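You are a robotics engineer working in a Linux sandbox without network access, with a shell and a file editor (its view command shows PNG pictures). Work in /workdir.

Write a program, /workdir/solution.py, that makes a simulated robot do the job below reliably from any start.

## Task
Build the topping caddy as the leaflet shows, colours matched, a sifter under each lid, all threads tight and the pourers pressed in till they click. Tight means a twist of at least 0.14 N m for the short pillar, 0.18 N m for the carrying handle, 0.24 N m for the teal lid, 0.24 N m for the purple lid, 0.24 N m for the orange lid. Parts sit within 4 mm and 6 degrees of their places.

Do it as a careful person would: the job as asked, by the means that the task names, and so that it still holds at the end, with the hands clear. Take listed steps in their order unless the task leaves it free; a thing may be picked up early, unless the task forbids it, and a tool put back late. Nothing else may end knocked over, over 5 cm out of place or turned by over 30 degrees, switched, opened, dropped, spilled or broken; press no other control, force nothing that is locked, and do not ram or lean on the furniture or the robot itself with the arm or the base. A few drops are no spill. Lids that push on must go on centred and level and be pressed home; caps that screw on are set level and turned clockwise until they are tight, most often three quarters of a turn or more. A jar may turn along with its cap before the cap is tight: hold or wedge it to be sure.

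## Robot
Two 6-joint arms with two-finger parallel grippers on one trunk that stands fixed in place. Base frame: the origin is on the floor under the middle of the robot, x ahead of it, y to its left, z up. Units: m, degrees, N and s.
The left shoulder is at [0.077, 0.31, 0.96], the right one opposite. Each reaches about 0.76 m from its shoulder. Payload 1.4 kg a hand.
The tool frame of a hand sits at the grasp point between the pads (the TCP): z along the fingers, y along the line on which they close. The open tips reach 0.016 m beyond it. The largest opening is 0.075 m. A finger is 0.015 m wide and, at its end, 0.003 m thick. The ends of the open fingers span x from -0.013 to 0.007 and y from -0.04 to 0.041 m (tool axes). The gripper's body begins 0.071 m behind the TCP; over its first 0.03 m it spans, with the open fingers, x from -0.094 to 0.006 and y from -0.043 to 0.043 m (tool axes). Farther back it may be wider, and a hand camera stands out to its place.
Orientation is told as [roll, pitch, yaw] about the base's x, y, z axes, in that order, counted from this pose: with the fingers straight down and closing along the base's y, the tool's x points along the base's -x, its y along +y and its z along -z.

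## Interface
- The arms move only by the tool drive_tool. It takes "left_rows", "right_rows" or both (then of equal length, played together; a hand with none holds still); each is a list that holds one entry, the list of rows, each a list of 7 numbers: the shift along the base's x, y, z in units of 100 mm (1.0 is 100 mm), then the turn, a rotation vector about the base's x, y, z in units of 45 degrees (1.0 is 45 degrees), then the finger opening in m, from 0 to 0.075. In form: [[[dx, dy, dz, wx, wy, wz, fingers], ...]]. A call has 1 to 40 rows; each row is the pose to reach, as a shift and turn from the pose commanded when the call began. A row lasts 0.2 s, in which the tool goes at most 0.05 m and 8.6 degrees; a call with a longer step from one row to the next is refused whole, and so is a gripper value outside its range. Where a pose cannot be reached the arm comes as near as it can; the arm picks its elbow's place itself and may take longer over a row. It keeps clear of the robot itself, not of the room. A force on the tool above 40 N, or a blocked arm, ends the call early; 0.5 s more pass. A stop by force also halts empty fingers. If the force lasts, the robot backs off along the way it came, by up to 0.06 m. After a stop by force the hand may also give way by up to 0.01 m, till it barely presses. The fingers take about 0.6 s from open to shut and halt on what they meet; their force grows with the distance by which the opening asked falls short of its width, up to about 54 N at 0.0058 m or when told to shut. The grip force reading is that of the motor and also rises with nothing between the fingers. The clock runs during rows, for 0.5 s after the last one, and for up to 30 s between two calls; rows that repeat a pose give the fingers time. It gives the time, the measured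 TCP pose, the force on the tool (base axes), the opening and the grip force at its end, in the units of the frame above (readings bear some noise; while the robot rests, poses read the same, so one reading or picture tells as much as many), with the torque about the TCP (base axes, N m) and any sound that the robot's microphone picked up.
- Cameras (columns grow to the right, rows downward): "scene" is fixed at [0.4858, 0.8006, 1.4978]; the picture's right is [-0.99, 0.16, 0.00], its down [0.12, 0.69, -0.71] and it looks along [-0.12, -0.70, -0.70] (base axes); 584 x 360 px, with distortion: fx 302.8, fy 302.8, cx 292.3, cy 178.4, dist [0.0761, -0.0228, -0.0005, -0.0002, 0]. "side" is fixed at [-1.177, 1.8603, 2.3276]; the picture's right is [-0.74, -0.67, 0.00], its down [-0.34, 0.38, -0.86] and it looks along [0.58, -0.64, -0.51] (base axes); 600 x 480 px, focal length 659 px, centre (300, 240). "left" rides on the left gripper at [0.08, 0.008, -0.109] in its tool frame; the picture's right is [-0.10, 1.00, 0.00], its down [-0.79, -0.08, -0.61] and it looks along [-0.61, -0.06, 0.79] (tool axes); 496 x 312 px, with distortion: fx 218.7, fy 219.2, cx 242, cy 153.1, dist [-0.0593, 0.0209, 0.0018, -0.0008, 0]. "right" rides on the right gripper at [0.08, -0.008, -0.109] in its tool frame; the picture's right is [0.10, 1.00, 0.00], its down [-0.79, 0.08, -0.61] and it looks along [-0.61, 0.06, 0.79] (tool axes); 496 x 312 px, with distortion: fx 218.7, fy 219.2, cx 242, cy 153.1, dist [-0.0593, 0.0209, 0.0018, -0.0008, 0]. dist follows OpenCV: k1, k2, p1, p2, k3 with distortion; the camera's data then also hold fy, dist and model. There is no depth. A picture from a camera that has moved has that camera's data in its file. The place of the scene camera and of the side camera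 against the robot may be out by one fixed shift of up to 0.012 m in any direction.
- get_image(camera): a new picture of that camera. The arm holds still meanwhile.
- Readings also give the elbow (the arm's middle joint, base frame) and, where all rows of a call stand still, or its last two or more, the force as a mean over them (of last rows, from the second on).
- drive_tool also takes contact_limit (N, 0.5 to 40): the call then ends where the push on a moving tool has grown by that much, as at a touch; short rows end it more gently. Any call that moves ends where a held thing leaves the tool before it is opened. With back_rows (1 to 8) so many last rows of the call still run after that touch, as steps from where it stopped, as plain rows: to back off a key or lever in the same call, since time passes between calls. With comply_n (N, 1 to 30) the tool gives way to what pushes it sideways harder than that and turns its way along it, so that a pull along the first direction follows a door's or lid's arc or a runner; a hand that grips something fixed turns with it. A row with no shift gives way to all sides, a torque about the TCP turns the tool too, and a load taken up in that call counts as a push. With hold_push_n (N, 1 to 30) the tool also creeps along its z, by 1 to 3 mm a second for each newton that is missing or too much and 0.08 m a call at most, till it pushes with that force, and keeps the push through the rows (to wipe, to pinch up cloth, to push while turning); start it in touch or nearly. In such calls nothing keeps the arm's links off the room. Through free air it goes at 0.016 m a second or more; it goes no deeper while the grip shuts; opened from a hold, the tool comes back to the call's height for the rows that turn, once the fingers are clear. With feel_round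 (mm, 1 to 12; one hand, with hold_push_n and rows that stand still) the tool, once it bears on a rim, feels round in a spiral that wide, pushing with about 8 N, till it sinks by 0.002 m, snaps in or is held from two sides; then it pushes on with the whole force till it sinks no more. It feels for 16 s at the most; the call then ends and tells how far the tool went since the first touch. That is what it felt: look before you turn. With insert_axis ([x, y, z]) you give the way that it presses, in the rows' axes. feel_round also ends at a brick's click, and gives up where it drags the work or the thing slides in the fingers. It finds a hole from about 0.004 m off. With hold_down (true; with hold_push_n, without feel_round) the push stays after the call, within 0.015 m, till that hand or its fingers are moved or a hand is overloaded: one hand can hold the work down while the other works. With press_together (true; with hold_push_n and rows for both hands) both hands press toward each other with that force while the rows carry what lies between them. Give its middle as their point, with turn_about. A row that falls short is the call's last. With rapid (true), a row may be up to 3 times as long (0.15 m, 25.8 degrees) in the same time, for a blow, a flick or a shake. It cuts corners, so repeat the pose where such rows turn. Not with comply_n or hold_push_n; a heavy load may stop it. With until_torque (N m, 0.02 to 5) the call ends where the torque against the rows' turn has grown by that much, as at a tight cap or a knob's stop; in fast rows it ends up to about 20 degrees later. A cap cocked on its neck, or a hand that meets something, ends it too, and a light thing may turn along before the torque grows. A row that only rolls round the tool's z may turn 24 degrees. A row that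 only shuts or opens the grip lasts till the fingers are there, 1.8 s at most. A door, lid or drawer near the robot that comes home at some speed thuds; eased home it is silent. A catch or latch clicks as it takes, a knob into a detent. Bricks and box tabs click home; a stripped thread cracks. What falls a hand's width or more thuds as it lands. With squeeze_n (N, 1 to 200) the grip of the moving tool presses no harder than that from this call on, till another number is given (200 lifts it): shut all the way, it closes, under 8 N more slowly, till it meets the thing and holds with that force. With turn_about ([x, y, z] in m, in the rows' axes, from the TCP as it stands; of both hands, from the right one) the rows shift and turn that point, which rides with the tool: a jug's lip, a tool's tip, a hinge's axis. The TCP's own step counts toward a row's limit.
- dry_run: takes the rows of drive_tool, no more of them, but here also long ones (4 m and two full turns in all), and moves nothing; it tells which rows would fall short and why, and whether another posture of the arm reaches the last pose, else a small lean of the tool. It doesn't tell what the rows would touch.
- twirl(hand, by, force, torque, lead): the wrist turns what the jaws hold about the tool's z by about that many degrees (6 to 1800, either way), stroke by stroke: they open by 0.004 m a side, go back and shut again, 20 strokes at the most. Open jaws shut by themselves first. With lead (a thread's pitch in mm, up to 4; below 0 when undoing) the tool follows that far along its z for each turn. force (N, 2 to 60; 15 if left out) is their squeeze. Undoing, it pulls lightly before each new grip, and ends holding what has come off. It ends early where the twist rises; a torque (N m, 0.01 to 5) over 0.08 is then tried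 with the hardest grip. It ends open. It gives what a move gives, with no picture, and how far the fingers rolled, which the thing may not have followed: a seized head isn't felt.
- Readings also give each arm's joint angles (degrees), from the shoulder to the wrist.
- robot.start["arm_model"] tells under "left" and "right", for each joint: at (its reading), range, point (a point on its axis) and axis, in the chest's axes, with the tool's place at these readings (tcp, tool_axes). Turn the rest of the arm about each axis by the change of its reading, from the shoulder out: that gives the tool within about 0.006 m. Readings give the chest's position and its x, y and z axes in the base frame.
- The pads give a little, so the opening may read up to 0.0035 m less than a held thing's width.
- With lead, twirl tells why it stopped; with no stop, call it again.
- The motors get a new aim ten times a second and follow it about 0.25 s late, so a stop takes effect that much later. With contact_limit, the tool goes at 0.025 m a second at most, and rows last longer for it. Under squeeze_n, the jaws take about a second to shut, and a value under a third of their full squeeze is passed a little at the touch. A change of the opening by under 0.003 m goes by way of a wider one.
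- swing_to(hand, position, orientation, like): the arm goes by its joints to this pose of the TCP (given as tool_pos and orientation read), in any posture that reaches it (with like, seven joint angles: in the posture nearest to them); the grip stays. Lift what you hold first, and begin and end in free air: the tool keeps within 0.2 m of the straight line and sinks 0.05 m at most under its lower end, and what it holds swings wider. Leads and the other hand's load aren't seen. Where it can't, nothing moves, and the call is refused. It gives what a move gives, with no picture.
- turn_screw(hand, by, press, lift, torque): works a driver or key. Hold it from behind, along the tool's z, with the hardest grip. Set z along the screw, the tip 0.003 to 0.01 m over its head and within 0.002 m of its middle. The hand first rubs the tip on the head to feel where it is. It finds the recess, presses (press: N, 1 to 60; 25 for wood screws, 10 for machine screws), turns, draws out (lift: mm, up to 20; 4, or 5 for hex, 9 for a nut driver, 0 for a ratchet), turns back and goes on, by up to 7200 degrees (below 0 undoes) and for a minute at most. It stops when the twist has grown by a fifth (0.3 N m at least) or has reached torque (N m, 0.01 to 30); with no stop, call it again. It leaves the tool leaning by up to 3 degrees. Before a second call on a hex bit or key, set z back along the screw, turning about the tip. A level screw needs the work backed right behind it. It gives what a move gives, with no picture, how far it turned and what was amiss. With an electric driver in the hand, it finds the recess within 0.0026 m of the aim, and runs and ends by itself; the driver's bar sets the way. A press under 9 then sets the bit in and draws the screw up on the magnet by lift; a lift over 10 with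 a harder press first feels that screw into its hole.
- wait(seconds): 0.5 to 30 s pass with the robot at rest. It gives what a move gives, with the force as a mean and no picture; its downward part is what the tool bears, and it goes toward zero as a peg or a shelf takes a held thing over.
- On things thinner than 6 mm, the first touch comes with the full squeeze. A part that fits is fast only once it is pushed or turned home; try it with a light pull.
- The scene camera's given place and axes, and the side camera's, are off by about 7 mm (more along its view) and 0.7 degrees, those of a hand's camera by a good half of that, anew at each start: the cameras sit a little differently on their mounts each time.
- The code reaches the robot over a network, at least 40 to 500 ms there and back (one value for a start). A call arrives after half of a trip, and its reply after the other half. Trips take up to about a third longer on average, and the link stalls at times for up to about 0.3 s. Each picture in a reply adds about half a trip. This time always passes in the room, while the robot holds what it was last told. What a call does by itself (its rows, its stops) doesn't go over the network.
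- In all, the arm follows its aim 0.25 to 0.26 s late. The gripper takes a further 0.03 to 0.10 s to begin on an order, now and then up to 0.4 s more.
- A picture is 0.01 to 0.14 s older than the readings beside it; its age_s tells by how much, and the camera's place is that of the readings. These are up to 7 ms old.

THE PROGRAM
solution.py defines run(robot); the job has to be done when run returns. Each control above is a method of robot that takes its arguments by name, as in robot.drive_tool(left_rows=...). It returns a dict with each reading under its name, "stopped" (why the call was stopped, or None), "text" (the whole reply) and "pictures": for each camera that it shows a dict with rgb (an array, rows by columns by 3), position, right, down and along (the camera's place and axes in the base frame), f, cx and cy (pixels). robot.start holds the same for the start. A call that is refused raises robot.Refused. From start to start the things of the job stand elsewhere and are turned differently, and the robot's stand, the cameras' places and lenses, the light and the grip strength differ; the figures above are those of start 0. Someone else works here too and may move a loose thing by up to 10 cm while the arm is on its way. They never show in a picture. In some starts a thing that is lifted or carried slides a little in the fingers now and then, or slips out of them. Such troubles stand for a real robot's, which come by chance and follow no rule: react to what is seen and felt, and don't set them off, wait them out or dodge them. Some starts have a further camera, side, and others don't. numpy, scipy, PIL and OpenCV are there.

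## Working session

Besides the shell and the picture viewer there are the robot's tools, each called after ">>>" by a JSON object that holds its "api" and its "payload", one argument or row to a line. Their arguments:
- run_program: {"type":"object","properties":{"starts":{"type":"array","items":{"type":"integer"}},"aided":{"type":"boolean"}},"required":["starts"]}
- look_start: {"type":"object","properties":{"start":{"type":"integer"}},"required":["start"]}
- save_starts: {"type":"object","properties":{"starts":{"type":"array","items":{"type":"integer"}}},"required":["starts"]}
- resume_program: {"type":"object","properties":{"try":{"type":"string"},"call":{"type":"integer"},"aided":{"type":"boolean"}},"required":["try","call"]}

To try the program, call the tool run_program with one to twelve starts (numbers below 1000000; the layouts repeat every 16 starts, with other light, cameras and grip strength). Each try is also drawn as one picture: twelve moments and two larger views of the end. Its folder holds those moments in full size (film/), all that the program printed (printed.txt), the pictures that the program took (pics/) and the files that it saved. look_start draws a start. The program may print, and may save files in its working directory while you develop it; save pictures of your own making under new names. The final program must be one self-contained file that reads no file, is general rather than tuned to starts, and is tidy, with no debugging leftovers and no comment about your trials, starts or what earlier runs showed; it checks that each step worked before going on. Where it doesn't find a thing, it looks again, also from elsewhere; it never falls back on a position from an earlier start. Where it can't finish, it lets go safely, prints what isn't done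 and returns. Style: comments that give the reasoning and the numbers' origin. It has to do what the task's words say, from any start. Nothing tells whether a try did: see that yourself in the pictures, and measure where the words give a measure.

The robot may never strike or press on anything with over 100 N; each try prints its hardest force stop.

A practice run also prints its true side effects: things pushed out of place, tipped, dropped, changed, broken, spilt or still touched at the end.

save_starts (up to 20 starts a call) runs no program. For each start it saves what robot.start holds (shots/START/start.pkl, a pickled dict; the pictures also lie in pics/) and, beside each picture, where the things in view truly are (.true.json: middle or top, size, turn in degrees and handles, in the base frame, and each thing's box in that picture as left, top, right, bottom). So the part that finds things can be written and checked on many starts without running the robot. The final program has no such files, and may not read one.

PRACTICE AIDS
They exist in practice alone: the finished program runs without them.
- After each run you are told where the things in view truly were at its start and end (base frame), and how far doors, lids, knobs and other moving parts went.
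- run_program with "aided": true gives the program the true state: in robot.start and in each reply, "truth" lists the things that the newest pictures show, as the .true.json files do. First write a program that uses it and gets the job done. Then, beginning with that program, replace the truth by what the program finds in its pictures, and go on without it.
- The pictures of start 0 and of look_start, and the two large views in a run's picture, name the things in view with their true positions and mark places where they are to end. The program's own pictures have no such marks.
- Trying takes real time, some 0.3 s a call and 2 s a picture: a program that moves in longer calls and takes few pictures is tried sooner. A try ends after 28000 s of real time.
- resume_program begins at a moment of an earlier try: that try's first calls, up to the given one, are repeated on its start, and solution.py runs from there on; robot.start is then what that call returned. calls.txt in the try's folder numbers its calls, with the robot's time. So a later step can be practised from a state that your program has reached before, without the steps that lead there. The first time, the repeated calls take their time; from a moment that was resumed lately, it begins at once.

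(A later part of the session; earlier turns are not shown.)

```bash
cd /workdir; sed -n 262,325p src/h_skills.py; cat src/f_bench.py
```

```text
    def tool_for(self, hold, part, seat, above):
        """The tool pose that puts the held part so high above a seat, turned about its axis to suit the hold's heading."""
        place = seat.world(above)
        T = place @ inverse(part.local)
        turn = wrap(hold.heading - heading_of(inverse(tipped(place)) @ T))
        if part in (self.base, self.plate):     # these have to face the way that is asked
            turn -= wrap(turn, part.shape.symmetry)
        return turned(T, place[:3, 3], place[:3, 2] * turn)

    def guide(self, hold, part, seat, above):
        """Moves the held part to that height above a seat, slowly, as it may touch."""
        self.glide(hold.arm, self.tool_for(hold, part, seat, above), 0.025, wrench=np.zeros(6))
        return seat.offset(part)[2]

    def doubt(self, part, seat):
        """How unsure it is where the part's foot is over its seat: the largest spread, and its heading."""
        spreads, ways = np.linalg.eigh(self.covariance(part, seat.parent)[:2, :2])
        return np.sqrt(spreads[1]), np.arctan2(ways[1, 1], ways[0, 1])

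    def line_up(self, hold, part, seat, least_views):
        """Lines the held part up over its seat. A camera tells little along its line of sight, so if need be
        the other hand's camera goes to look across the way that is least sure."""
        arm, watcher, point = hold.arm, self.other(hold.arm), seat.world(seat.entry + 5 * MM)[:3, 3]
        self.seen.clear()
        self.check_held(arm)
        for views in range(3):
            doubt, way = self.doubt(part, seat)
            self.note('doubt', doubt, way)  # DEV
            if self.shows(part) and self.shows(self.base) and views >= least_views and doubt < seat.play * 0.6:
                break
            if views and not self.shows(part):
                arm.allow_slip(15)
            self.glance(watcher, point, 0.18, way + np.pi / 2 - watcher.bearing(point), 30 * DEG,
                        ignore=[part, seat.parent], radius=min(part.shape.radius, 25 * MM))
            if self.shows(part) and self.doubt(part, seat)[0] > 0.9 * doubt:    # another look from there would not help
                break
        self.park(watcher)      # the robot would not let the holding wrist sink close by it
        if not self.shows(part):
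            self.mistrust(arm)
        if not self.shows(self.base):
            raise Trouble('the caddy is not where it was')
        T = self.tool_for(hold, part, seat, seat.entry + 4 * MM)
        self.glide(arm, T, 0.03)
        self.settle(arm, T, min(seat.play * 0.7, 1.2 * MM))

    def sink(self, hold, part, seat):
        """Lets the part down in short steps, so that it never bears hard on anything. Gives the height at which it stays."""
        height, bottom = seat.offset(part)[2], seat.rest - 3 * MM
        while True:
            before, height = height, self.guide(hold, part, seat, max(height - STEP, bottom))
            if before - STEP < bottom or before - height < STEP / 3:
                self.note('lowered', hold.arm, part, seat, height)  # DEV
                return height

    def stir(self, arm, T, way):
        """Pushes lightly that way while the hand spirals 3 mm out from T and back, so that a part on a rim finds its hole."""
        t = np.linspace(0, 1, 38)[1:, None]
        spiral = 3 * MM * np.minimum(t / 0.8, (1 - t) / 0.2) * (X * np.cos(8 * np.pi * t) + Y * np.sin(8 * np.pi * t))
        self.drive(arm, arm.solve([shifted(T, v) for v in spiral]), wrench=np.r_[way * TOUCH, 0, 0, 0])

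    def lower(self, hold, part, seat):
        """Lets the part down to its seat. If it stays on a rim it is stirred there, then lifted a little and tried
        at points round about. True if it got all the way."""
        arm, aim, rim, pecks = hold.arm, seat, np.inf, []


# --------------------------------------------------------------------- bench

RACK_FLOOR = TABLE + 6 * MM
RACK = Shape('rack', 140, 20, None, 0, [box((-136, 136), (-21, 21), (0, 20))], 180)
LEAFLET = Hull([(x, y, z) for y in (40, 600) for x, z in ((735, 740), (1000, 740), (885, 1040), (1000, 1040))], 100)
LOOSE = spread(25, 0.3, 0.2, 12)    # a standing part whose place is not known yet
# The tilts at which a part is sought, and the doubt for each: it stands, it lies, or something props it up.
STANCES = [(0, LOOSE), (90 * DEG, spread(25, 1.5, 3, 6)), (25 * DEG, spread(25, 8, 8, 8)), (68 * DEG, spread(25, 8, 8, 8))]


class Bench:
    """What is known of the parts and the arms, kept up to date by looking."""

    def __init__(self, robot):
        self.robot, self.belief = robot, Belief()
        self.arms = self.left, self.right = [Arm(self.belief, side, robot.start) for side in ('left', 'right')]

        def parts(kind, colours, shape, foot=TABLE):
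            return {c: Part(self.belief, f'{c} {kind}', shape(c), foot) for c in colours}

        self.base, self.plate = Part(self.belief, 'base', BASE), Part(self.belief, 'plate', PLATE)
        self.pillar, self.handle = Part(self.belief, 'pillar', PILLAR), Part(self.belief, 'handle', HANDLE, RACK_FLOOR)
        self.cruets, self.pourers = parts('cruet', OILS, cruet_shape), parts('pourer', OILS, pourer_shape, RACK_FLOOR)
        self.shakers, self.lids = parts('shaker', SPICES, shaker_shape), parts('lid', SPICES, lid_shape)
        self.sifters = [Part(self.belief, f'sifter {i}', SIFTER) for i in (1, 2, 3)]
        self.rack = Part(self.belief, 'rack', RACK)
        self.seen = set()       # the parts that have been seen since something last happened to them
        self.trial = Frame(self.belief, None, pose(), np.zeros(6))
        # Large and clear things come first: once found, they cannot be mistaken for the others.
        self.parts = [self.base, self.plate, *self.cruets.values(), *self.shakers.values(), self.handle,
                      *self.lids.values(), *self.pourers.values(), *self.sifters, self.pillar]

    def other(self, arm):
        return self.right if arm is self.left else self.left

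    def things(self):
        return [p for p in self.parts + [self.rack] if p.bottom().known]

    def family(self, part):
        """A part and all that is built on it."""
        return [part] + [p for child in self.parts if child.parent is part for p in self.family(child)]

    def missing(self):
        return [p for p in self.parts if not p.known]

    def shows(self, part):
        return not self.seen.isdisjoint(self.family(part))

    def lose(self, part):
        """A part has got away. It will be sought, first of all below where it was."""
        part.put(None, upright(np.r_[part.middle()[:2], TABLE], yaw_of(part.world())), LOOSE)
        part.seat, part.known, part.fallen = None, False, True

    def unsettle(self, part):
        """Something has shifted unnoticed: this part, or one that it is built on."""
        if part.parent is None:
            self.belief.loosen(part.slot, spread(4, 0, 0, 2))
        elif part is self.plate and part.parent is self.base:
            self.belief.loosen(part.slot, spread(0, 0, 0, 2))
        elif not part.fast:
            self.belief.loosen(part.slot, spread(1.5, 1.5, 2, 5), part.local[:3, :3])
        if isinstance(part.parent, Part):
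            self.unsettle(part.parent)

    def covariance(self, frame, other):
        J = frame.relative_jacobian(other)
        return J @ self.belief.cov @ J.T

    def screens(self, arm):
        """All that may hide something from this arm's camera, by its owner."""
        def screen(solid, T, margin):
            return solid, inverse(T), apply(T, solid.centre), solid.size, margin

        screens = {p: [screen(p.shape, p.world(), 0.7 * MM)] for p in self.things()}
        for hand in self.arms:
            margin = (1.5 if hand is arm else 4) * MM
            screens[hand] = [screen(s, hand.world() @ T, margin) for s, T in hand_solids(hand.side, hand.width)
                             if hand is not arm or s not in CAMERA_HULLS]
        return screens

    def snap(self, arm):
        picture = self.robot.get_image(camera=arm.side)['pictures'][arm.side]
        arm.note_picture(picture)
        view = View(picture, arm.camera, arm.whites)
        view.screens = self.screens(arm)
        return view

    def lay_on(self, view, part, gloss):
        """Fits a part's outline to the picture, without believing it yet."""
        return view.fit(part.shape.edges, part.shape.size, part.world(), self.covariance(part, view.camera), view.before(part), gloss)

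    def believe(self, view, frame, fit):
        self.belief.correct(frame.relative_jacobian(view.camera), fit.before, fit.nudge, fit.after)
        view.screens = self.screens(view.camera.parent)

    def measure_mount(self, arm, view):
        """The fingers are a known shape at a known place, so they tell how the camera sits."""
        edges = finger_edges(arm.width)
        fit = view.fit(lambda eye: edges, 0.1, arm.world(), self.covariance(arm, arm.camera), [])
        if fit.share > 0.6:
            self.believe(view, arm, fit)

    def try_slid(self, view, part, fit):
        """The sides of a part that has slid down in the fingers still agree, so that has to be tried as well."""
        unslid = self.belief.cov.copy()
        part.parent.allow_slip(10)
        if (slid := self.lay_on(view, part, GLOSS)).share > fit.share + 0.1:
            self.note('slid', part, fit, slid)  # DEV
            return slid
        self.belief.cov = unslid
        return fit

    def try_leaning(self, view, jar, fit):
        """A jar that has fallen into its hole in the plate may lean there, deep in it or only just."""
        least, best = max(fit.share + 0.08, 0.75), (fit, jar.local, self.belief.cov.copy())
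        for yaw, depth in product(np.arange(0, 360, 30) * DEG, (6 * MM, 33 * MM)):
            T = pose(jar.seat.at + Z * jar.seat.entry, tilted(yaw, 19 * DEG)) @ pose(-Z * depth, rot(-Z * yaw))
            jar.put(self.base, T, spread(2, 5, 4, 5))
            leaning = self.lay_on(view, jar, GLOSS)
            self.note('guess', view, jar, leaning, jar.world())  # DEV
            if leaning.matched > 30 and leaning.share > least and leaning.surprise() < 4:
                least, best = leaning.share, (leaning, T, self.belief.cov.copy())
        fit, jar.local, self.belief.cov = best
        return fit

    def measure(self, view, part):
        """True if the part is where it was expected, False if it is not, None if the picture cannot tell."""
        # Until a second sighting has confirmed it, a part has to show its true colours.
        gloss, enough = (GLOSS, 0.66) if part.sightings > 1 else (0.0, part.shape.sure - 0.15)

        def agrees():
            return fit.share > enough and fit.tint > 0.15 and fit.surprise() < 5

        fit = self.lay_on(view, part, gloss)
        if part.parent in self.arms and 0 < fit.share < 0.9:
            fit = self.try_slid(view, part, fit)
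        elif part.fallen and part.parent is self.base and part.shape.kind.endswith(('cruet', 'shaker')) and fit.share < 0.9:
            fit = self.try_leaning(view, part, fit)
        if fit.share > max(enough, 0.75) and fit.matched > 30 and fit.surprise() >= 5:      # too clear to be chance
            self.note('unsettle', part, fit)  # DEV
            self.unsettle(part)
            fit = self.lay_on(view, part, gloss)
        if agrees() and length(fit.nudge[3:5]) > 1.5 * DEG:
            # The filter is linear: after a large step it must start again from where it has got to.
            self.believe(view, part, Fit(fit.nudge, fit.before, fit.before))
            fit = self.lay_on(view, part, gloss)
        self.note('measure', view, part, fit)  # DEV
        if fit.shown < 15:
            return None
        if agrees():
            self.believe(view, part, fit)
            return True
        return None if enough - 0.1 < fit.share < enough and fit.surprise() < 5 else False

    def floors(self, part):
        """The heights at which a part may stand, each with a test of the places that have room for it there."""
        def gaps(P, things):
            return np.min([np.ones(len(P))] + [p.gaps(P) for p in things if p is not part], 0)

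        def free(P, but=None):
            return ((P[:, 0] > 0.27) & (P[:, 0] < 0.81) & (np.abs(P[:, 1]) < 0.65) & (LEAFLET.distance(P) > 20 * MM)
                    & (gaps(P, [p for p in self.things() if p.parent is None and p is not but]) > min(part.shape.radius, 0.08) - 8 * MM))

        if part.foot == RACK_FLOOR:
            yield RACK_FLOOR, lambda P: free(P, self.rack) & ((gaps(P, [self.rack]) < 5 * MM) | (not self.rack.known))
        if part.foot == TABLE or self.rack.known:
            yield TABLE, free
        if part.sightings and part.bottom() is not self.base and self.base.known:     # it may have fallen on the caddy
            deck = self.plate if self.plate.seat else self.base
            yield (deck.world()[2, 3] + deck.shape.anchor,
                   lambda P: (gaps(P, [deck]) <= 0) & (gaps(P, set(self.family(self.base)) - {self.base, deck}) > part.shape.radius / 2))

    def find(self, view, part):
        """Searches the whole picture for a part that is somewhere on the bench."""
        shape, screens, best = part.shape, view.before(part), None
        stances = STANCES if part.fallen and shape.height > 3 * shape.radius else STANCES[:1]
        for (tilt, prior), (floor, free) in product(stances, self.floors(part)):
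            propped = 0 < tilt < 90 * DEG
            if best and propped:
                break
            for guess in view.guesses(shape, tilt, floor, free, screens):
                # The guess is a place in the picture, so it is the camera's height and tilt that are in doubt.
                self.trial.put(None, guess, prior)
                cov = self.covariance(self.trial, view.camera)
                ray = unit(apply(guess, Z * shape.anchor) - view.camera.world()[:3, 3])
                H = np.c_[np.eye(3) - np.outer(ray, ray), np.zeros((3, 3))]
                cov -= cov @ H.T @ np.linalg.solve(H @ cov @ H.T + (0.002 + shape.radius / 25) ** 2 * np.eye(3), H @ cov)
                for turn in (-20 * DEG, 0, 20 * DEG) if shape is PILLAR and not tilt else (0,):
                    T = turned(guess, guess[:3, 3], Z * turn)
                    fit = view.fit(shape.edges, shape.size, T, cov, screens)
                    whole = len(view.outline(shape.edges, T, [])[0])
                    self.note('guess', view, part, fit, T)  # DEV
                    if (fit.share > shape.sure + 0.1 * propped and fit.matched > max(20, 0 if shape is SIFTER else 0.4 * whole)
                            and (not best or fit.share > best[0].share)):
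                        best = fit, T, prior
        if best:
            part.put(None, *best[1:])
            part.sightings, part.misses = 1, 0
            self.believe_found(view, part, best[0])
        return bool(best)

    def place_rack(self):
        """The rack is fixed, and runs under the four parts that stand in it."""
        racked = [self.handle, *self.pourers.values()]
        if not self.rack.known and all(p.known and p.sightings > 1 for p in racked):
            P = np.array([p.world()[:3, 3] for p in racked])
            run = np.linalg.svd(P - P.mean(0))[2][0]
            self.rack.put(None, upright(np.r_[P.mean(0)[:2], TABLE], np.arctan2(run[1], run[0])), np.zeros(6))
            self.rack.known = True

    def believe_found(self, view, part, fit):
        """The fit began from a narrower guess than the filter's: only what the picture added counts."""
        added = np.linalg.inv(fit.after) - np.linalg.inv(fit.before)
        before = self.covariance(part, view.camera) + view.bias(part.world(), part.shape.size)
        after = np.linalg.inv(np.linalg.inv(before) + added)
        part.known = True
        self.believe(view, part, Fit(after @ np.linalg.solve(fit.after, fit.nudge), before, after))

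    def lookalikes(self, part):
        """The larger parts of which a piece could be taken for this one."""
        larger = [self.base] + [jars[c] for jars, tops in ((self.cruets, self.pourers), (self.shakers, self.lids))
                                for c in tops if tops[c] is part]
        return [p for p in larger if p is not part]

    def look(self, arm, chief=()):
        """Takes a picture and brings all in it up to date. Gives what `measure` told of each part.
        The `chief` parts come last, when the others have told where the camera is."""
        view = self.snap(arm)
        if not arm.held and np.trace(self.covariance(arm, arm.camera)[:3, :3]) > (0.3 * MM) ** 2:
            self.measure_mount(arm, view)
        seen = {}
        for part in sorted((p for p in self.parts if p.bottom().known), key=lambda p: p in chief):
            if part in chief or view.pixels(part.middle())[1] and length(part.middle() - view.camera.world()[:3, 3]) < 0.5:
                seen[part] = self.measure(view, part)
        for part, verdict in seen.items():
            verdict = any(seen.get(p) for p in self.family(part)) or verdict
            if verdict is not None:
                part.sightings, part.misses = part.sightings + verdict, 0 if verdict else part.misses + 1
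            if part.parent is None and part.misses > min(part.sightings - 1, 2):
                part.known = False      # it was moved, or something else was taken for it
        for part in self.missing():
            if all(p.known for p in self.lookalikes(part)) and self.find(view, part):
                seen[part] = True
        for shaker in self.shakers.values():
            T, shape = shaker.world(), shaker.shape
            if seen.get(shaker) and shape.kind == 'shaker' and tilt_of(T) > LYING and not shaker.parent and view.reversed(shape, T, view.before(shaker)):
                shaker.put(None, turned(T, shaker.middle(), Z * np.pi), spread(3, 1.5, 3, 3))
        self.seen.update(part for part in seen if seen[part])
        self.place_rack()
        self.note('look', view, seen)  # DEV
        return seen

    def note(self, *what):  # DEV
        pass  # DEV
```

```bash
cd /workdir; cat src/d_arm.py; cat dev/x9.py; cat dev/x8.py; cat dev/tl.py
```

```text
# ----------------------------------------------------------------------- arm

# Link sizes from robot.start['arm_model'].
SHOULDER, SHOULDER_OFFSET, UPPER_ARM, FOREARM, WRIST = np.array([0.06, 0.3, 0]), 0.02, 0.264, (0.245, 0.060), 0.074
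WRIST_IN_TOOL = np.array([-0.044, 0, -0.1663])
GEAR = np.array([80, 80, 80, 10, 10, 10.0])     # N m/rad, from the lag of each joint under load
STRAIGHT = 34 * DEG     # with the elbow straighter than this, the hand strays from its readings by up to 15 mm
OPEN = 0.075
# How the true arm differs from its readings, as (usual value, spread). Fitted to camera poses that
# were measured against the parts; this model leaves 0.4 mm and 0.06 degrees unexplained.
ZERO_ERRORS = np.zeros(6), np.array([1.2, 1, 1, 3, 2.5, 2.5]) * DEG
BENDING = np.array([0, .05, .01, .3, .6, 0]) * DEG, np.array([0, .03, .03, .2, .4, 0]) * DEG   # per N m of weight
REST = np.zeros(6), np.array([.06, .06, .08, .1, .1, .1]) * DEG     # new with each REST_RANGE of motion
STAND = np.r_[0, 0, 0, 0, -0.75 * DEG, 0], np.r_[13 * MM, 4 * MM, 4 * MM, 0.3 * DEG, 0.45 * DEG, 0]
REST_RANGE = 15 * DEG
SLACK = np.array([.12, .02, 0, .02, .05, .04]) * DEG    # a joint trails its motor by this much
FRICTION = np.array([.11, .25, .15, .12, .13, .15]) * DEG   # and the motor trails its command by this much
TURNOVER = 0.08 * DEG       # a smaller step back is not worth reversing a joint for


class Arm(Body):
    """Kinematics of one arm, with what is learned about how its readings err."""

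    def __init__(self, belief, side, start):
        self.belief, self.side, self.sign = belief, side, 1 if side == 'left' else -1
        model = start['arm_model'][side]
        self.limits = np.array([r for r, axis in zip(model['range'], model['axis']) if length(axis)]) * DEG
        self.shoulder = start['chest position'] + SHOULDER * [1, self.sign, 1]

        self.errors, sigma = np.hstack([ZERO_ERRORS, BENDING, REST, STAND])
        self.slot = belief.add(self, sigma)
        self.joints, self.slack = np.zeros(6), np.zeros(6)
        self.read(start)
        self.command = self.reading         # the pose that rows are counted from
        self.sense = np.zeros(6)            # from -1 to 1, the way that each joint last moved
        self.sag = np.zeros(6)              # how far the joints hang off their command, friction and load aside
        self.load = 0.0                     # the weight (N) that the hand bears
        self.aim = min(self.width, OPEN)
        self.held = None                    # the part that it carries
        self.pinch, self.slid = 0.0, False  # if the fingers close farther than this, that part has slid in them
        self.origin = None                  # the hold in which it took that part up, and the part's pose then
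        self.in_hand = None                 # the part's pose in the hand as it was taken
        self.whites = []

        # The camera's reported place is the tool reading plus the mount, plus a fixed shift.
        picture = start['pictures'][side]
        axes = squared_up([picture[k] for k in ('right', 'down', 'along')])
        self.mount = pose([0.080, 0.0078 * self.sign, -0.1094], self.reading[:3, :3].T @ axes)
        self.camera_shift = picture['position'] - (self.reading @ self.mount)[:3, 3]
        self.camera = Frame(belief, self, self.mount, np.zeros(6))
        belief.loosen(self.camera.slot, spread(2.5, 5, 0.3, 0.3), self.mount[:3, :3])

    def stand(self):
        return nudged(pose(self.shoulder), self.errors[18:])

    def chain(self, q):
        """Where the tool and the joints truly are at true joint angles q (..., 6)."""
        T, points, _ = self.ideal_chain(q)
        S = self.stand() @ pose(-self.shoulder)
        return S @ T, apply(S, points)

    def solve(self, T):
        """The true joint angles for true tool poses T (..., 4, 4)."""
        return self.ideal_solve(pose(self.shoulder) @ inverse(self.stand()) @ np.asarray(T))

    def ideal_chain(self, q):
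        """Tool poses at joint angles q as the robot reckons them, with each joint's point and axis."""
        q1, q2, q3, q4, q5, q6 = np.moveaxis(q[..., None], -2, 0)
        bearing, fore, pitch = -self.sign * q1, q2 + q3 - np.pi / 2, q2 + q3 + q4 - np.pi

        def turn(a, b, angle):
            return np.cos(angle) * a + np.sin(angle) * b, np.cos(angle) * b - np.sin(angle) * a

        out, side = turn(X, Y, bearing)
        (up3, out3), (up4, out4) = turn(Z, out, fore), turn(Z, out, pitch)
        side5, up5 = turn(side, up4, self.sign * (q5 - np.pi / 2))
        out6, side6 = turn(out4, side5, self.sign * q6)
        p2 = self.shoulder + SHOULDER_OFFSET * out
        p3 = p2 + UPPER_ARM * turn(Z, out, q2)[0]
        p4 = p3 + FOREARM[0] * out3 + FOREARM[1] * up3
        p5 = p4 - WRIST * up4
        T = np.zeros(q.shape[:-1] + (4, 4))
        T[..., :3, :3] = np.stack([-out6, side6, -up5], -1)
        T[..., :3, 3], T[..., 3, 3] = p5 - T[..., :3, :3] @ WRIST_IN_TOOL, 1
        return (T, np.stack([self.shoulder + 0 * out, p2, p3, p4, p5, p5], -2),
                np.stack([-self.sign * Z + 0 * out, side, side, side, self.sign * out4, self.sign * up5], -2))

    def forward(self, q):
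        T, points, axes = self.ideal_chain(q)
        return T, np.vstack([np.cross(axes, T[:3, 3] - points).T, axes.T])

    def ideal_solve(self, T):
        """The reverse of `ideal_chain`, elbow up. Out of reach, the elbow is straight."""
        wrist = T[..., :3, 3] + T[..., :3, :3] @ WRIST_IN_TOOL - self.shoulder
        bearing = np.arctan2(wrist[..., 1], wrist[..., 0])
        c, s, R = np.cos(bearing)[..., None], np.sin(bearing)[..., None], T[..., :3, :3] @ FINGERS_DOWN
        out, side = c * R[..., 0, :] + s * R[..., 1, :], c * R[..., 1, :] - s * R[..., 0, :]
        pitch = np.arctan2(out[..., 2], R[..., 2, 2])
        r = np.hypot(wrist[..., 0], wrist[..., 1]) + WRIST * np.sin(pitch) - SHOULDER_OFFSET
        z = wrist[..., 2] + WRIST * np.cos(pitch)
        fore = np.hypot(*FOREARM)
        bend = np.arccos(np.clip((r * r + z * z - UPPER_ARM ** 2 - fore ** 2) / (2 * UPPER_ARM * fore), -1, 1))
        q2 = np.arctan2(r, z) - np.arctan2(fore * np.sin(bend), UPPER_ARM + fore * np.cos(bend))
        q3 = bend + np.arctan2(FOREARM[1], FOREARM[0])
        return np.stack([-self.sign * bearing, q2, q3, pitch + np.pi - q2 - q3,
                         np.pi / 2 - self.sign * np.arcsin(np.clip(side[..., 2], -1, 1)),
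                         self.sign * np.arctan2(side[..., 0], side[..., 1])], -1)

    def room(self, q):
        """How far true joint angles q, and their readings, are from a limit or a straight elbow."""
        low = np.maximum(self.limits[:, 0], np.r_[-np.inf, -np.inf, STRAIGHT, -np.inf, 10 * DEG, -np.inf])
        pair = np.stack([q, self.as_read(q)])
        return np.minimum(pair - low, self.limits[:, 1] - pair).min((0, -1))

    def error_terms(self, q):
        """True minus read joint angles are this matrix times the joints' errors."""
        T, points, axes = self.ideal_chain(q)
        # Rough masses (kg) at the elbow, the wrist and the palm; the filter learns the scale.
        palm = T[..., :3, 3] + T[..., :3, :3] @ [-0.044, 0, -0.12]
        weight = sum((np.cross(at[..., None, :] - points, -9.8 * kg * Z) * axes).sum(-1) * (np.arange(6) < carriers)
                     for kg, at, carriers in ((1.2, points[..., 2, :], 2), (1.0, points[..., 3, :], 3), (1.0, palm, 6)))
        one = np.ones_like(q)
        return np.concatenate([one, weight, one], -1)[..., None, :] * np.tile(np.eye(6), 3)

    def as_read(self, q):
        """What the joints read when they truly stand at q."""
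        return q - self.error_terms(q - self.errors[:6]) @ self.errors[:18] - self.slack

    def springs(self, q):
        """How far the joints at postures q give way per unit of force and torque about the TCP."""
        T, points, axes = self.chain(q)[0], *self.ideal_chain(q)[1:]
        return np.concatenate([np.cross(axes, T[..., None, :3, 3] - points), axes], -1) / GEAR[:, None]

    def commands(self, postures, wrench):
        """The poses to command so that the arm passes these true postures while the tool exerts `wrench`."""
        senses = []
        for step in np.diff(postures, axis=0, prepend=self.posture()[None]):
            self.sense = np.clip(self.sense + step / TURNOVER, -1, 1)
            senses.append(self.sense)
        lead = (self.springs(postures) @ (wrench + np.r_[Z * self.load, 0, 0, 0])[..., None])[..., 0]
        return self.ideal_chain(self.as_read(postures) + self.slack + self.sag + (FRICTION + SLACK) * senses + lead)[0]

    def strain(self):
        """How far the joints are held back from their command by something other than friction and load."""
        return (self.ideal_solve(self.command) - self.joints - self.sag - FRICTION * self.sense
                - self.springs(self.posture())[:, 2] * self.load)

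    def correct(self, step):
        self.errors = self.errors + step
        self.state = None

    def now(self):
        if self.state is None:
            terms = self.error_terms(self.joints)
            q = self.joints + terms @ self.errors[:18] + self.slack
            T = self.chain(q)[0]
            self.state = T, np.hstack([self.forward(q)[1] @ terms, lever(T[:3, 3] - self.shoulder)]), q
        return self.state

    def world(self):
        return self.now()[0]

    def posture(self):
        return self.now()[2]

    def jacobian(self):
        J = np.zeros((6, len(self.belief.cov)))
        J[:, self.slot] = self.now()[1]
        return J

    def bearing(self, point):
        return np.arctan2(point[1] - self.shoulder[1], point[0] - self.shoulder[0])

    def allow_slip(self, scale):
        """A held part may slide along the pads, mostly downward, and swing between them."""
        swing = lever(self.held.local[:3, 3] - Z * 6 * MM) @ np.r_[0, 0, 0, Y]
        modes = np.array([np.r_[self.world()[2, :3], 0, 0, 0] * MM, swing * 0.8 * DEG, *np.eye(6)[[0, 2]] * 0.2 * MM])
        self.belief.cov[self.held.slot, self.held.slot] += scale ** 2 * modes.T @ modes

    def read(self, reply):
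        roll, pitch, yaw = np.array(reply[self.side + '_orientation']) * DEG
        self.width = reply[self.side + '_grip_width']
        self.note(pose(reply[self.side + '_tool_pos'], rot(Z * yaw) @ rot(Y * pitch) @ rot(X * roll) @ FINGERS_DOWN))

    def note(self, reading):
        """Takes a new tool reading. It is finer than the joint readings, so the joints follow from it."""
        q = self.ideal_solve(reading)
        self.slack = np.clip(self.slack - (q - self.joints), -SLACK, SLACK)
        keep = np.exp(-np.abs(q - self.joints).max() / REST_RANGE)
        if keep < 0.995:
            rest = slice(self.slot.start + 12, self.slot.start + 18)
            self.errors[12:18] *= keep
            self.belief.replace(rest, keep * np.eye(len(self.belief.cov))[rest], np.sqrt(1 - keep ** 2) * REST[1])
        self.reading, self.joints, self.state = reading, q, None

    def note_way(self, commands):
        """The side from which each joint came to its end decides where its slack lies."""
        way = self.ideal_solve(np.array(commands))
        for q in way - way[-1]:
            self.slack = np.where(np.abs(q) > 1 * DEG, np.sign(q) * SLACK, self.slack)
        self.state = None

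    def note_picture(self, picture):
        axes = squared_up([picture[k] for k in ('right', 'down', 'along')])
        self.note(pose(picture['position'] - self.camera_shift, axes) @ inverse(self.mount))
# practice only: tips parts over, to exercise the recovery
def experiment(r):
    b=Job(r); logged(b); rng=np.random.default_rng(int(r.start['left_tool_pos'][0]*1e4)+int(r.start['right_tool_pos'][1]*-1e4)); pick=Job.pick
    todo={b.handle,b.cruets[rng.choice(['red','green'])],b.cruets['yellow'],b.shakers[rng.choice(list(SPICES))]}
    if rng.random()<.5: todo.add(b.pillar)
    def sab(s,hold,part):
        pick(s,hold,part)
        if part not in todo: return
        todo.remove(part); arm=hold.arm
        for k in range(30):
            foot=part.world()[:3,3]; T=turned(arm.world(),foot,Z*rng.uniform(-70,70)*DEG); T=turned(T,foot,T[:3,1]*rng.choice([-1,1])*(32 if part.shape.kind=='shaker' else 24)*DEG)
            T=shifted(T,-Z*(5 if part is b.handle else 16)*MM+np.r_[rng.normal(0,.008,2),0]); q=arm.solve(T)
            if arm.room(q)>3*DEG and s.clearance(arm,q[None],ignore=[part])[0]>8*MM: break
        else: return
        s.glide(arm,T); w=min(arm.width+.014,OPEN)
        try: s.send(arm,[arm.command]*12,[w]*7+[0]*5)
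        finally: print('[%d] DROP'%len(r.log),part.name,part.shape.kind,'from',foot,'->',tr(b,part))
    Job.pick=sab; globals()['TRIES']=4
    b.finished|={n for n,s in b.pending() if s.part.shape.kind in('pourer','sifter','lid') or s.on_the_way}
    while b.pending():
        try: b.build()
        except Trouble as x:
            lost=[p for p in b.parts if not p.known] or [b.pending()[0][1].part]
            print('[%d] FATAL'%len(r.log),x,[(p.name,tr(b,p)) for p in lost])
            if any(p in(b.base,b.pillar,b.plate) for p in lost): break
            with suppress(Trouble): b.free_hands()
            for p in lost:
                b.finished|={n for n,s in b.pending() if s.part is p}
                if not p.known and p in b.parts: b.parts.remove(p)
    b.free_hands()
# practice only: recovery of a closed shaker that leans in the plate
def experiment(r):
    b=restore(r,'037_start55','done17')
    for a in b.arms: a.command=a.reading; a.aim=min(a.width,OPEN)
    n,step=b.pending()[0]; b.lose(step.part)
    b.recover(step); print('recovered',step.part.known,step.part.seat is not None,tilt_of(step.part.world())/DEG,err(b,step.part,b.base))
    while n not in b.finished: b.do(*b.pending()[0]); print('done',tr(b,step.part))
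import lib,sys,time
from lib import *
run,ck,first,lastc,name=sys.argv[1],sys.argv[2],int(sys.argv[3]),int(sys.argv[4]),sys.argv[5]
st,log=loadrun(run); b=load_ck(run,ck); r=Fake(); b.robot=r; b.seen=set()
for p in b.parts+[b.rack]:
    p.__dict__.setdefault('fallen',False); p.tried=[]; p.__dict__.setdefault('fast',False)
for a in b.arms: a.pinch=0; a.slid=False; a.held=None
part=[p for p in b.parts if p.name==name][0]
LV=[None]
def note(what,*a):
    if what=='look': LV[0]=a[0]
    if what=='guess' and a[1] is part and a[2].share>.5: print('      guess',apply(a[3],part.shape.centre),'tilt %.0f'%(tilt_of(a[3])/DEG),'%d/%d'%(a[2].matched,a[2].shown))
b.note=note; b.lose(part); ims=[]
for i,(n,k,rep) in enumerate(log[first:lastc],first+1):
    if 'left_tool_pos' in rep:
        for a in b.arms: a.read(rep)
    if n=='get_image':
        r.next=rep; t0=time.process_time(); arm=b.left if k['camera']=='left' else b.right
        if len(sys.argv)>6: b.lose(part)
        seen=b.look(arm); c=compare(part,rep.get('truth') or [])
        print(i,k['camera'],'%.1fs'%(time.process_time()-t0),seen.get(part),part.known,part.sightings,c and (c[0].round(),c[1]['tilt'],c[1]['yaw']),'tilt %.0f'%(tilt_of(part.world())/DEG),'%.0f'%(np.arctan2(*part.world()[1::-1,2])/DEG),np.round(getattr(LV[0],'ratio',0),2))
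        if len(ims)<6 and seen.get(part):
            v=View(rep['pictures'][k['camera']],arm.camera,arm.whites); ims.append(drawall(b,v,rep['pictures'][k['camera']],1))
if ims: cv2.imwrite('/workdir/v/a.png',np.vstack([np.hstack((ims+[0*ims[0]]*6)[j:j+3]) for j in (0,3)]))
```

```bash
cd /workdir; cp -r src src_v8; awk '/^\[2[3-9][0-9]\]|^\[3[0-3][0-9]\]/' runs/044_start95/log.txt | cut -c1-220 | head -120; sed -n 245,300p runs/044_start95/calls.txt | cut -c1-260
```

```text
[231]    see r base 65/68 s 1.0 [ 0.3 -0.3  1.2  0.  -0.   0. ]
[231]    see r handle 97/105 s 2.7 [ 4.9  1.1 -6.9  0.   0.1  0.3]
[232] score handle 0.57
[232] plan handle left h 117 lean 75 head -161 tilt 86
[235]    see l handle 105/107 s 3.5 [ 4.7 -0.5 -3.3  0.1 -0.8 -0.4]
[243]    see l handle 82/90 s 1.2 [ 0.3  0.4 -0.9  0.5  0.5 -0.2]
[245]    see r base 78/79 s 1.5 [ 1.2  0.7 -0.6  0.1 -0.1 -0. ]
[245]    see r handle 64/73 s 2.4 [ 2.8  0.6  0.8 -0.3 -0.5 -0.1]
[251]    lowered handle 0.3 [ 0.7 -0.1  4.3] err [0 1 0]t0 F [-0.6, 0.6, 3.2]
[252]    stroke -107 -0.02 [-2.4, -0.4, 1.1]  [413  10 883] 77.0 0 [414  10 801] -94.0 0
[257]    stroke -107 0.02 [-0.2, -0.9, 2.2]  [412  10 882] -58.0 0 [413  10 801] -95.0 0
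[262]    stroke -107 -0.04 [0.1, 0.3, 1.7]  [411   9 882] 168.0 0 [412   9 801] -95.0 0
[267]    stroke -107 -0.02 [-1.7, -2.1, 0.7]  [408   8 882] 32.0 0 [408   7 801] -97.0 0
[272]    stroke -108 -0.03 [-2.7, -2.2, 1.5]  [404   6 881] -104.0 0 [404   6 801] -99.0 0
[277]    stroke -109 -0.02 [-4.0, -3.1, 1.5]  [397   6 881] 119.0 0 [398   5 801] -102.0 0
[282]    stroke -109 -0.02 [-3.6, -2.2, 0.4]  [394   6 881] -18.0 0 [394   6 801] -104.0 0
[287]    stroke -109 0.03 [-4.5, -1.5, 1.4]  [385   7 880] -155.0 0 [385   7 801] -108.0 0
[292]    stroke -109 -0.04 [-4.6, -2.1, 0.7]  [380  11 881] 68.0 1 [379  11 803] -113.0 1
[294]    ROUND handle 4.1 [0.34 0.71 1.   1.   1.   1.   1.   1.   1.   1.   1.   1.   1.   1.   1.   1.   1.   1.   1.  ]
[301]    stroke -105 -0.06 [1.1, 1.4, 0.0] STOP [375  13 879] -65.0 0 [375  13 801] -115.0 0
[307]    stroke -108 0.07 [-1.0, -2.4, 2.3]  [373  13 879] 153.0 0 [373  13 801] -116.0 0
[312]    stroke 2 -0.2 [-1.2, 1.7, 0.1] STOP [367  12 879] 127.0 0 [368  12 801] -115.0 0
[327]    see l handle 0/83 s 0.2 [-0.2 -0.3 -0.   0.  -0.  -0. ]
[327] TROUBLE the caddy is not where it was
[330]    see r base 15/182 s 0.7 [-1.9 -1.6  0.2  0.   0.   0.7]
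[330]    see r handle 7/52 s 1.4 [ 4.3 -2.7 -0.4  0.   0.  -0. ]
[332]    see r base 20/167 s 0.6 [-3.4  0.6 -0.4 -0.   0.   1.8]
[332]    see r handle 7/74 s 0.2 [ 1.5 -0.6 -0.2  0.   0.  -0. ]
[334]    see r base 31/164 s 0.3 [ 0.2 -0.9 -0.1  0.  -0.  -2.4]
[334]    see r handle 10/79 s 1.3 [-26.2  -9.1   0.4   0.   -0.   -0.1]
245 546.6 s get_image
246 551.6 s drive_tool
247 552.8 s drive_tool
248 553.8 s drive_tool
249 554.7 s drive_tool
250 555.9 s drive_tool
251 557.1 s drive_tool
252 562.9 s drive_tool
253 563.9 s drive_tool
254 564.9 s drive_tool
255 570.9 s drive_tool
256 572.4 s drive_tool
257 578.1 s drive_tool
258 579.1 s drive_tool
259 580.1 s drive_tool
260 585.9 s drive_tool
261 586.9 s drive_tool
262 593.5 s drive_tool
263 594.4 s drive_tool
264 595.4 s drive_tool
265 601.5 s drive_tool
266 602.5 s drive_tool
267 609.5 s drive_tool
268 610.5 s drive_tool
269 611.5 s drive_tool
270 617.5 s drive_tool
271 618.9 s drive_tool
272 626.3 s drive_tool
273 627.3 s drive_tool
274 628.3 s drive_tool
275 634.3 s drive_tool
276 635.3 s drive_tool
277 642.6 s drive_tool
278 643.6 s drive_tool
279 644.6 s drive_tool
280 650.6 s drive_tool
281 651.6 s drive_tool
282 659.8 s drive_tool
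283 660.8 s drive_tool
284 661.7 s drive_tool
285 667.7 s drive_tool
286 668.7 s drive_tool
287 674.1 s drive_tool
288 675.1 s drive_tool
289 676.0 s drive_tool
290 682.0 s drive_tool
291 683.0 s drive_tool
292 690.0 s drive_tool
293 691.0 s drive_tool
294 692.0 s drive_tool
295 693.6 s drive_tool
296 700.6 s drive_tool
297 704.4 s drive_tool
298 705.6 s drive_tool
299 707.0 s drive_tool
300 708.0 s drive_tool
```

```bash
cd /workdir; cat src/g_motion.py
```

```text
# -------------------------------------------------------------------- motion

MARGIN = 18 * MM            # kept on free moves: the arm trails its rows and cuts their corners
ROW = 0.2                   # seconds that a row lasts
SLIDE = 30 * MM             # a jar can slide about this far in the fingers and still hang by its neck
FAR = 40 * MM               # clearances beyond this are not worked out
SWEEP = np.array([0.5, 0.45, 0.4, 0.25, 0.2, 0.14])     # m that the hand moves per radian of each joint
LINKS = [(1, 2, 0.040), (2, 3, 0.038), (3, 4, 0.042)]   # from joint, to joint, half thickness
# A way may pass these points, counted (outward, to the left, up) from its start, its middle and its end.
DETOURS = np.array([*product((0, -0.04, -0.09, -0.16), (0,), (0, 0.03, 0.06, 0.1, 0.15, 0.21, 0.28)),
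                    *product((0, -0.06), (-0.035, 0.035), (0.01, 0.05))])[1:]
SHELF = box((-150, 150), (-500, 500), (700, 915), 100)     # the arms stand on it


class Trouble(Exception):
    """A step did not go as it should."""


class NoWay(Trouble):
    """An arm cannot get there."""


def ease(n):
    """n fractions up to 1 that start and end gently."""
    t = np.arange(1, n + 1) / n
    return (t + t * t * (3 - 2 * t)) / 2


def between(A, B, fractions):
    d = difference(B, A)
    return np.array([nudged(A, d * t) for t in fractions])


class Mover(Bench):
    """Moves the arms by their true poses, round all that is known to be in the way."""

    snaps = 0       # how many the microphone has picked up

    def call(self, control, **arguments):
        try:
            reply = getattr(self.robot, control)(**arguments)
        except self.robot.Refused as refusal:
            raise Trouble(f'the robot refused a move: {refusal}') from None
        for arm in self.arms:
            arm.read(reply)
        self.snaps += any(line.startswith('heard') and 'snap' in line for line in reply['text'].split('\n'))
        return reply

    def clearance(self, arm, q, width=None, ignore=(), support=None):
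        """For postures q (n, 6), the least distance of arm, hand and load from all else.
        The fingertips may come close to `support`, on which the part that they are to hold stands."""
        T, joints = arm.chain(np.asarray(q))
        groups = [apply(place, solid.skin) for solid, place in hand_solids(arm.side, arm.aim if width is None else width)]
        tips = (0, len(FINGER_HULLS)) if support else ()
        things = [p for p in self.things() if p not in ignore]
        groups += [apply(inverse(arm.world()) @ p.world(), p.shape.skin) for p in things if p.carrier() is arm]
        things = [p for p in things if p.carrier() is not arm]
        obstacles = [(p.shape, p.world()) for p in things]
        other = self.other(arm)
        if other not in ignore:
            obstacles += [(solid, other.world() @ place) for solid, place in hand_solids(other.side, other.width)]
        obstacles += [(SHELF, pose())] + [(LEAFLET, pose())] * (LEAFLET not in ignore)
        # As long as a part is not found, it may stand anywhere.
        floor = max([TABLE] + [p.world()[2, 3] + p.shape.height if p.parent else p.foot + p.shape.height
                               for p in self.parts if not p.bottom().known])
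        least = np.full(len(T), FAR)
        centres = np.array([apply(place, solid.centre) for solid, place in obstacles])
        sizes = np.array([solid.size for solid, _ in obstacles])
        for k, P in enumerate(groups):
            if k not in tips:
                least = np.minimum(least, (T[:, 2, :3] @ P.T).min(1) + T[:, 2, 3] - floor)
            middle = P.mean(0)
            reach = np.linalg.norm(P - middle, axis=1).max()
            near = np.linalg.norm((T[:, :3, :3] @ middle + T[:, :3, 3])[:, None] - centres, axis=2) - sizes - reach < FAR
            if k in tips and support in things:
                near[:, things.index(support)] = False
            for j in np.flatnonzero(near.any(0)):
                solid, place = obstacles[j]
                i = np.flatnonzero(near[:, j])
                M = inverse(place) @ T[i]
                i, M = (a[solid.distance(M[:, :3, :3] @ middle + M[:, :3, 3]) - reach < least[i]] for a in (i, M))
                if len(i):
                    Q = P @ M[:, :3, :3].transpose(0, 2, 1) + M[:, None, :3, 3]
                    least[i] = np.minimum(least[i], solid.distance(Q.reshape(-1, 3)).reshape(len(i), -1).min(1))
        balls, radii = link_balls(joints)
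        for solid, place in obstacles[:-2]:
            gap = solid.distance(apply(inverse(place), balls.reshape(-1, 3))).reshape(len(T), -1) - radii
            least = np.minimum(least, gap.min(1))
        if other not in ignore:
            theirs = link_balls(other.chain(other.posture())[1])[0]
            mine = np.concatenate([balls, (T @ [-0.044, 0, -0.09, 1])[:, None, :3]], 1)
            least = np.minimum(least, np.linalg.norm(mine[:, :, None] - theirs, axis=3).min((1, 2)) - 0.11)
        return least

    def route(self, arm, goal, ignore, margin):
        """Postures to pass on the way to `goal`: the shortest safe way over some DETOURS."""
        ends = np.array([arm.posture(), goal])
        spare = np.minimum(self.clearance(arm, ends, ignore=ignore), margin)
        slack = np.clip(spare / 4, 1.5 * MM, 4 * MM)
        stops = [shifted(T, rot(Z * arm.bearing(T[:3, 3])) @ way) for T in arm.chain(np.vstack([ends, ends.mean(0)]))[0] for way in DETOURS]
        q = arm.solve(stops)
        q = q[arm.room(q) > 2 * DEG]
        q = np.vstack([ends, q[self.clearance(arm, q, ignore=ignore) > min(spare - slack)]])
        cost = np.linalg.norm((q[:, None] - q) * SWEEP, axis=2)
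        cost = cost + 0.02 * (cost > 0)
        checked = set()
        for _ in range(250):
            distance, before = dijkstra(cost, indices=1, return_predecessors=True)
            if np.isinf(distance[0]):
                break
            way = [0]
            while way[-1] != 1:
                way.append(before[way[-1]])
            for a, b in zip(way, way[1:]):
                if (a, b) not in checked:
                    n = int(cost[a, b] / 0.012) + 2
                    along = q[a] + np.linspace(0, 1, n)[:, None] * (q[b] - q[a])
                    # Near its ends a way may be as tight as they are.
                    gone = np.linalg.norm((along[:, None] - ends) * SWEEP, axis=2)
                    need = np.minimum(margin, (spare - slack + 0.06 * gone).min(1))
                    tight = self.clearance(arm, along, ignore=ignore) < need
                    if tight.any():
                        cost[a, b] = cost[b, a] = 0
                        for node, bad in ((a, tight[0]), (b, tight[-1])):
                            if bad:
                                cost[node], cost[:, node] = 0, 0
                        break
                    checked.add((a, b))
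            else:
                return list(q[way])
        return []

    def drive(self, arm, postures, widths=None, wrench=None, **options):
        """Sends true postures as rows. Without a `wrench` to exert the hand is in free air, and its sag is learned."""
        reply = self.send(arm, arm.commands(np.asarray(postures), np.zeros(6) if wrench is None else wrench), widths, **options)
        if wrench is None and not reply['stopped']:
            # A move ends half a millimetre off at random, so only part of a small miss is put down to sag.
            miss = arm.strain()
            arm.sag = arm.sag + miss - 0.5 * np.clip(miss, -0.25 * DEG, 0.25 * DEG)
        return reply

    def glide(self, arm, T, speed=0.06, **options):
        """A straight move to the tool pose T, at about `speed` (m/s)."""
        d = difference(T, arm.world())
        n = int(max(length(d[:3]), 0.12 * length(d[3:])) / (speed * ROW)) + 1
        return self.drive(arm, arm.solve(between(arm.world(), T, np.r_[ease(n), 1])), **options)

    def settle(self, arm, T, tolerance=1.2 * MM):
        """Brings the tool to T in free air. Friction leaves each move a little short, so it takes a few."""
        for _ in range(3):
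            d = difference(T, arm.world())
            self.note('settle', arm, d)  # DEV
            if length(d[:3]) < tolerance and length(d[3:]) < tolerance / 0.1:
                break
            self.glide(arm, T)

    def send(self, arm, commands, widths=None, **options):
        """Sends commanded poses as rows; a step too long for one row is split."""
        rows, last = [], arm.command
        for T, width in zip(commands, np.broadcast_to(arm.aim if widths is None else widths, len(commands))):
            d = difference(T, last)
            n = int(max(length(d[:3]) / 0.048, length(d[3:]) / (8.4 * DEG))) + 1
            rows += [(S, width) for S in between(last, T, np.arange(1, n + 1) / n)]
            last = T
        while rows:
            steps = np.array([difference(T, arm.command) for T, _ in rows[:40]])
            # Far round, the rotation vectors of two rows may differ by more than a row may turn.
            n = 1 + int(np.cumprod(np.linalg.norm(np.diff(steps[:, 3:], axis=0), axis=1) < 8.55 * DEG).sum())
            (poses, widths), rows = zip(*rows[:n]), rows[n:]
            numbers = np.c_[steps[:n] / np.repeat([0.1, 45 * DEG], 3), widths]
            reply = self.call('drive_tool', **{arm.side + '_rows': [numbers.round(6).tolist()]}, **options)
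            arm.command, arm.aim = poses[-1], widths[-1]
            self.note('drive', arm, reply)  # DEV
            if reply['stopped']:
                arm.command, arm.sense = arm.reading, np.zeros(6)
                break
            if 'approached as far as the arm can' in reply['text']:      # the robot kept clear of itself
                arm.command = arm.commands(arm.posture()[None], np.zeros(6))[0]
                raise NoWay(f'the {arm.side} arm fell short of its aim')
            arm.note_way(poses)
        self.check_grips()
        return reply

    def check_grips(self):
        """Fingers that have closed in have lost their part, or it has slid in them."""
        for arm in self.arms:
            part = arm.held
            if part and arm.width < 2 * MM:
                arm.held, arm.load = None, 0.0
                self.lose(part)
                raise Trouble(f'the {part.name} slipped out of the fingers')
            if part and arm.width < arm.pinch:
                self.mistrust(arm)

    def mistrust(self, arm):
        """The held part is not in the hand as it was. To be safe it is taken to hang much lower."""
        arm.held.put(arm, shifted(arm.in_hand, -SLIDE * arm.world()[2, :3]), spread(1, 1, 1, 1))
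        arm.allow_slip(15)
        arm.pinch, arm.slid = 0.0, True
        raise Trouble(f'the {arm.held.name} has slid in the fingers')

    def travel(self, arm, T, width=None, ignore=(), shoo=True):
        """A free move to the tool pose T. With `shoo`, an idle other arm that bars the way is parked."""
        goal = arm.solve(T)
        if arm.room(goal) < 0:
            raise NoWay(f'out of the {arm.side} arm\'s reach')
        if width is not None:
            arm.aim = width
        way = self.route(arm, goal, ignore, MARGIN)
        if not way and shoo and not self.other(arm).held:
            self.park(self.other(arm), shoo=False)
            way = self.route(arm, goal, ignore, MARGIN)
        pace = 1 if way else 0.5        # a narrow way is taken slowly
        way = way or self.route(arm, goal, ignore, MARGIN / 2)
        if not way:
            raise NoWay(f'no safe way for the {arm.side} arm')
        postures = []
        for a, b in zip(way, way[1:]):
            d = difference(*arm.chain(np.array([a, b]))[0])
            n = int(max(length(d[:3]) / 0.028, length(d[3:]) / (6 * DEG)) / pace) + 2
            postures += list(a + ease(n)[:, None] * (b - a))
        reply = self.drive(arm, postures + postures[-1:])
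        if reply['stopped']:
            raise Trouble(f'the {arm.side} arm was stopped on its way: {reply["stopped"]}')

    def vantage(self, arm, point, far=0.28, heading=0.0, elevation=55 * DEG, ignore=(), radius=0.0):
        """A safe pose with a clear view of a point and of `radius` to each side of it, as near as may be to the
        wishes. Headings count from the arm's own."""
        options, costs = [], []
        for d, turn, lean, angle in product((0.16, 0.2, 0.24, 0.28, 0.33, 0.39), np.arange(-90, 91, 15) * DEG,
                                            np.arange(-10, 61, 10) * DEG, (13 * DEG, 20 * DEG)):
            # The camera sees past the fingers from 2 to 30 degrees ahead of the tool's z.
            T = hand_pose(point, arm.bearing(point) + turn, lean)
            options.append(shifted(T, -T[:3, :3] @ (arm.mount[:3, 3] + d * np.array([-np.sin(angle), 0, np.cos(angle)]))))
            costs.append(((d - far) / 0.05) ** 2 + (wrap(turn - heading, np.pi) / 0.35) ** 2 + ((np.pi / 2 - lean - angle - elevation) / 0.2) ** 2
                         + (angle < 15 * DEG))
        options = np.array(options)[np.argsort(costs)]
        q = arm.solve(options)
        options, q = (a[arm.room(q) > 4 * DEG] for a in (options, q))
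        screens = [s for owner, group in self.screens(arm).items() if owner is not arm and owner not in ignore for s in group]
        for i in range(0, len(q), 20):
            for T, gap in zip(options[i:i + 20], self.clearance(arm, q[i:i + 20])):
                points = point + np.outer([-radius, 0, radius], T[:3, 1])
                if gap > MARGIN + 5 * MM and not hidden(screens, (T @ arm.mount)[:3, 3], points).any():
                    return T
        raise NoWay(f'the {arm.side} camera cannot get a view')

    def look_at(self, arm, point, *wishes, **more):
        self.travel(arm, self.vantage(arm, np.asarray(point), *wishes, **more))
        return self.look(arm)

    def park(self, arm, shoo=True):
        """Draws a hand back to its own side, above the bench's edge."""
        T = hand_pose([0.29, 0.40 * arm.sign, 0.97], 0.3 * arm.sign, 10 * DEG)
        if length(T[:3, 3] - arm.world()[:3, 3]) > 0.02:
            self.travel(arm, T, shoo=shoo)


def link_balls(joints):
    """An arm's links as rows of balls: their centres (..., n, 3) and radii."""
    t = np.linspace(0, 1, 6)[:, None]
    return (np.concatenate([joints[..., a, None, :] * (1 - t) + joints[..., b, None, :] * t for a, b, _ in LINKS], -2),
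            np.repeat([radius for _, _, radius in LINKS], len(t)))
```

```bash
cd /workdir; cat > dev/drift.py <<'E'
import re,glob
rows=[]
for f in sorted(glob.glob('/workdir/runs/0[2-4]*/log.txt')):
    cur=None
    for l in open(f):
        m=re.match(r'\[\d+\] plan (\w+) (\w+) h \d+ lean (-?\d+)',l)
        if m:
            if cur and len(cur[3])>2: rows.append(cur)
            cur=[f.split('/')[3],m[1],int(m[3]),[]] if m[1] in('handle','pillar') else None
        m=re.match(r'\[\d+\]\s+stroke .*?\[\s*(-?\d+)\s+(-?\d+)\s+(-?\d+)\] \S+ \d+ \[\s*(-?\d+)\s+(-?\d+)\s+(-?\d+)\] (\S+)',l)
        if m and cur: cur[3].append((int(m[4]),int(m[5]),float(m[7])))
    if cur and len(cur[3])>2: rows.append(cur)
import numpy as np
for r in sorted(rows,key=lambda r:(r[1],r[2])):
    a=np.array(r[3]); d=np.hypot(*(a[:,:2]-a[0,:2]).T).max()
    if d>2.5 or r[2]>50: print(r[0],r[1],r[2],len(a),'%.0f mm'%d,'%.0f deg'%abs(a[-1,2]-a[0,2]))
print(len(rows))
E
python3 dev/drift.py
```

```text
044_start90 handle 52 12 0 mm 1 deg
044_start91 handle 60 12 0 mm 0 deg
044_start92 handle 60 12 0 mm 1 deg
044_start93 handle 68 12 1 mm 0 deg
044_start95 handle 75 12 46 mm 21 deg
044_start96 handle 75 12 2 mm 1 deg
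044_start89 handle 82 12 1 mm 0 deg
044_start94 handle 90 12 1 mm 1 deg
037_start53 pillar 30 13 6 mm 0 deg
037_start56 pillar 30 12 6 mm 1 deg
037_start64 pillar 30 12 7 mm 0 deg
038_start75 pillar 30 12 4 mm 0 deg
044_start93 pillar 30 12 3 mm 1 deg
044_start95 pillar 30 13 6 mm 1 deg
038_start67 pillar 38 12 4 mm 1 deg
038_start73 pillar 38 12 5 mm 0 deg
044_start90 pillar 38 13 4 mm 0 deg
59
```

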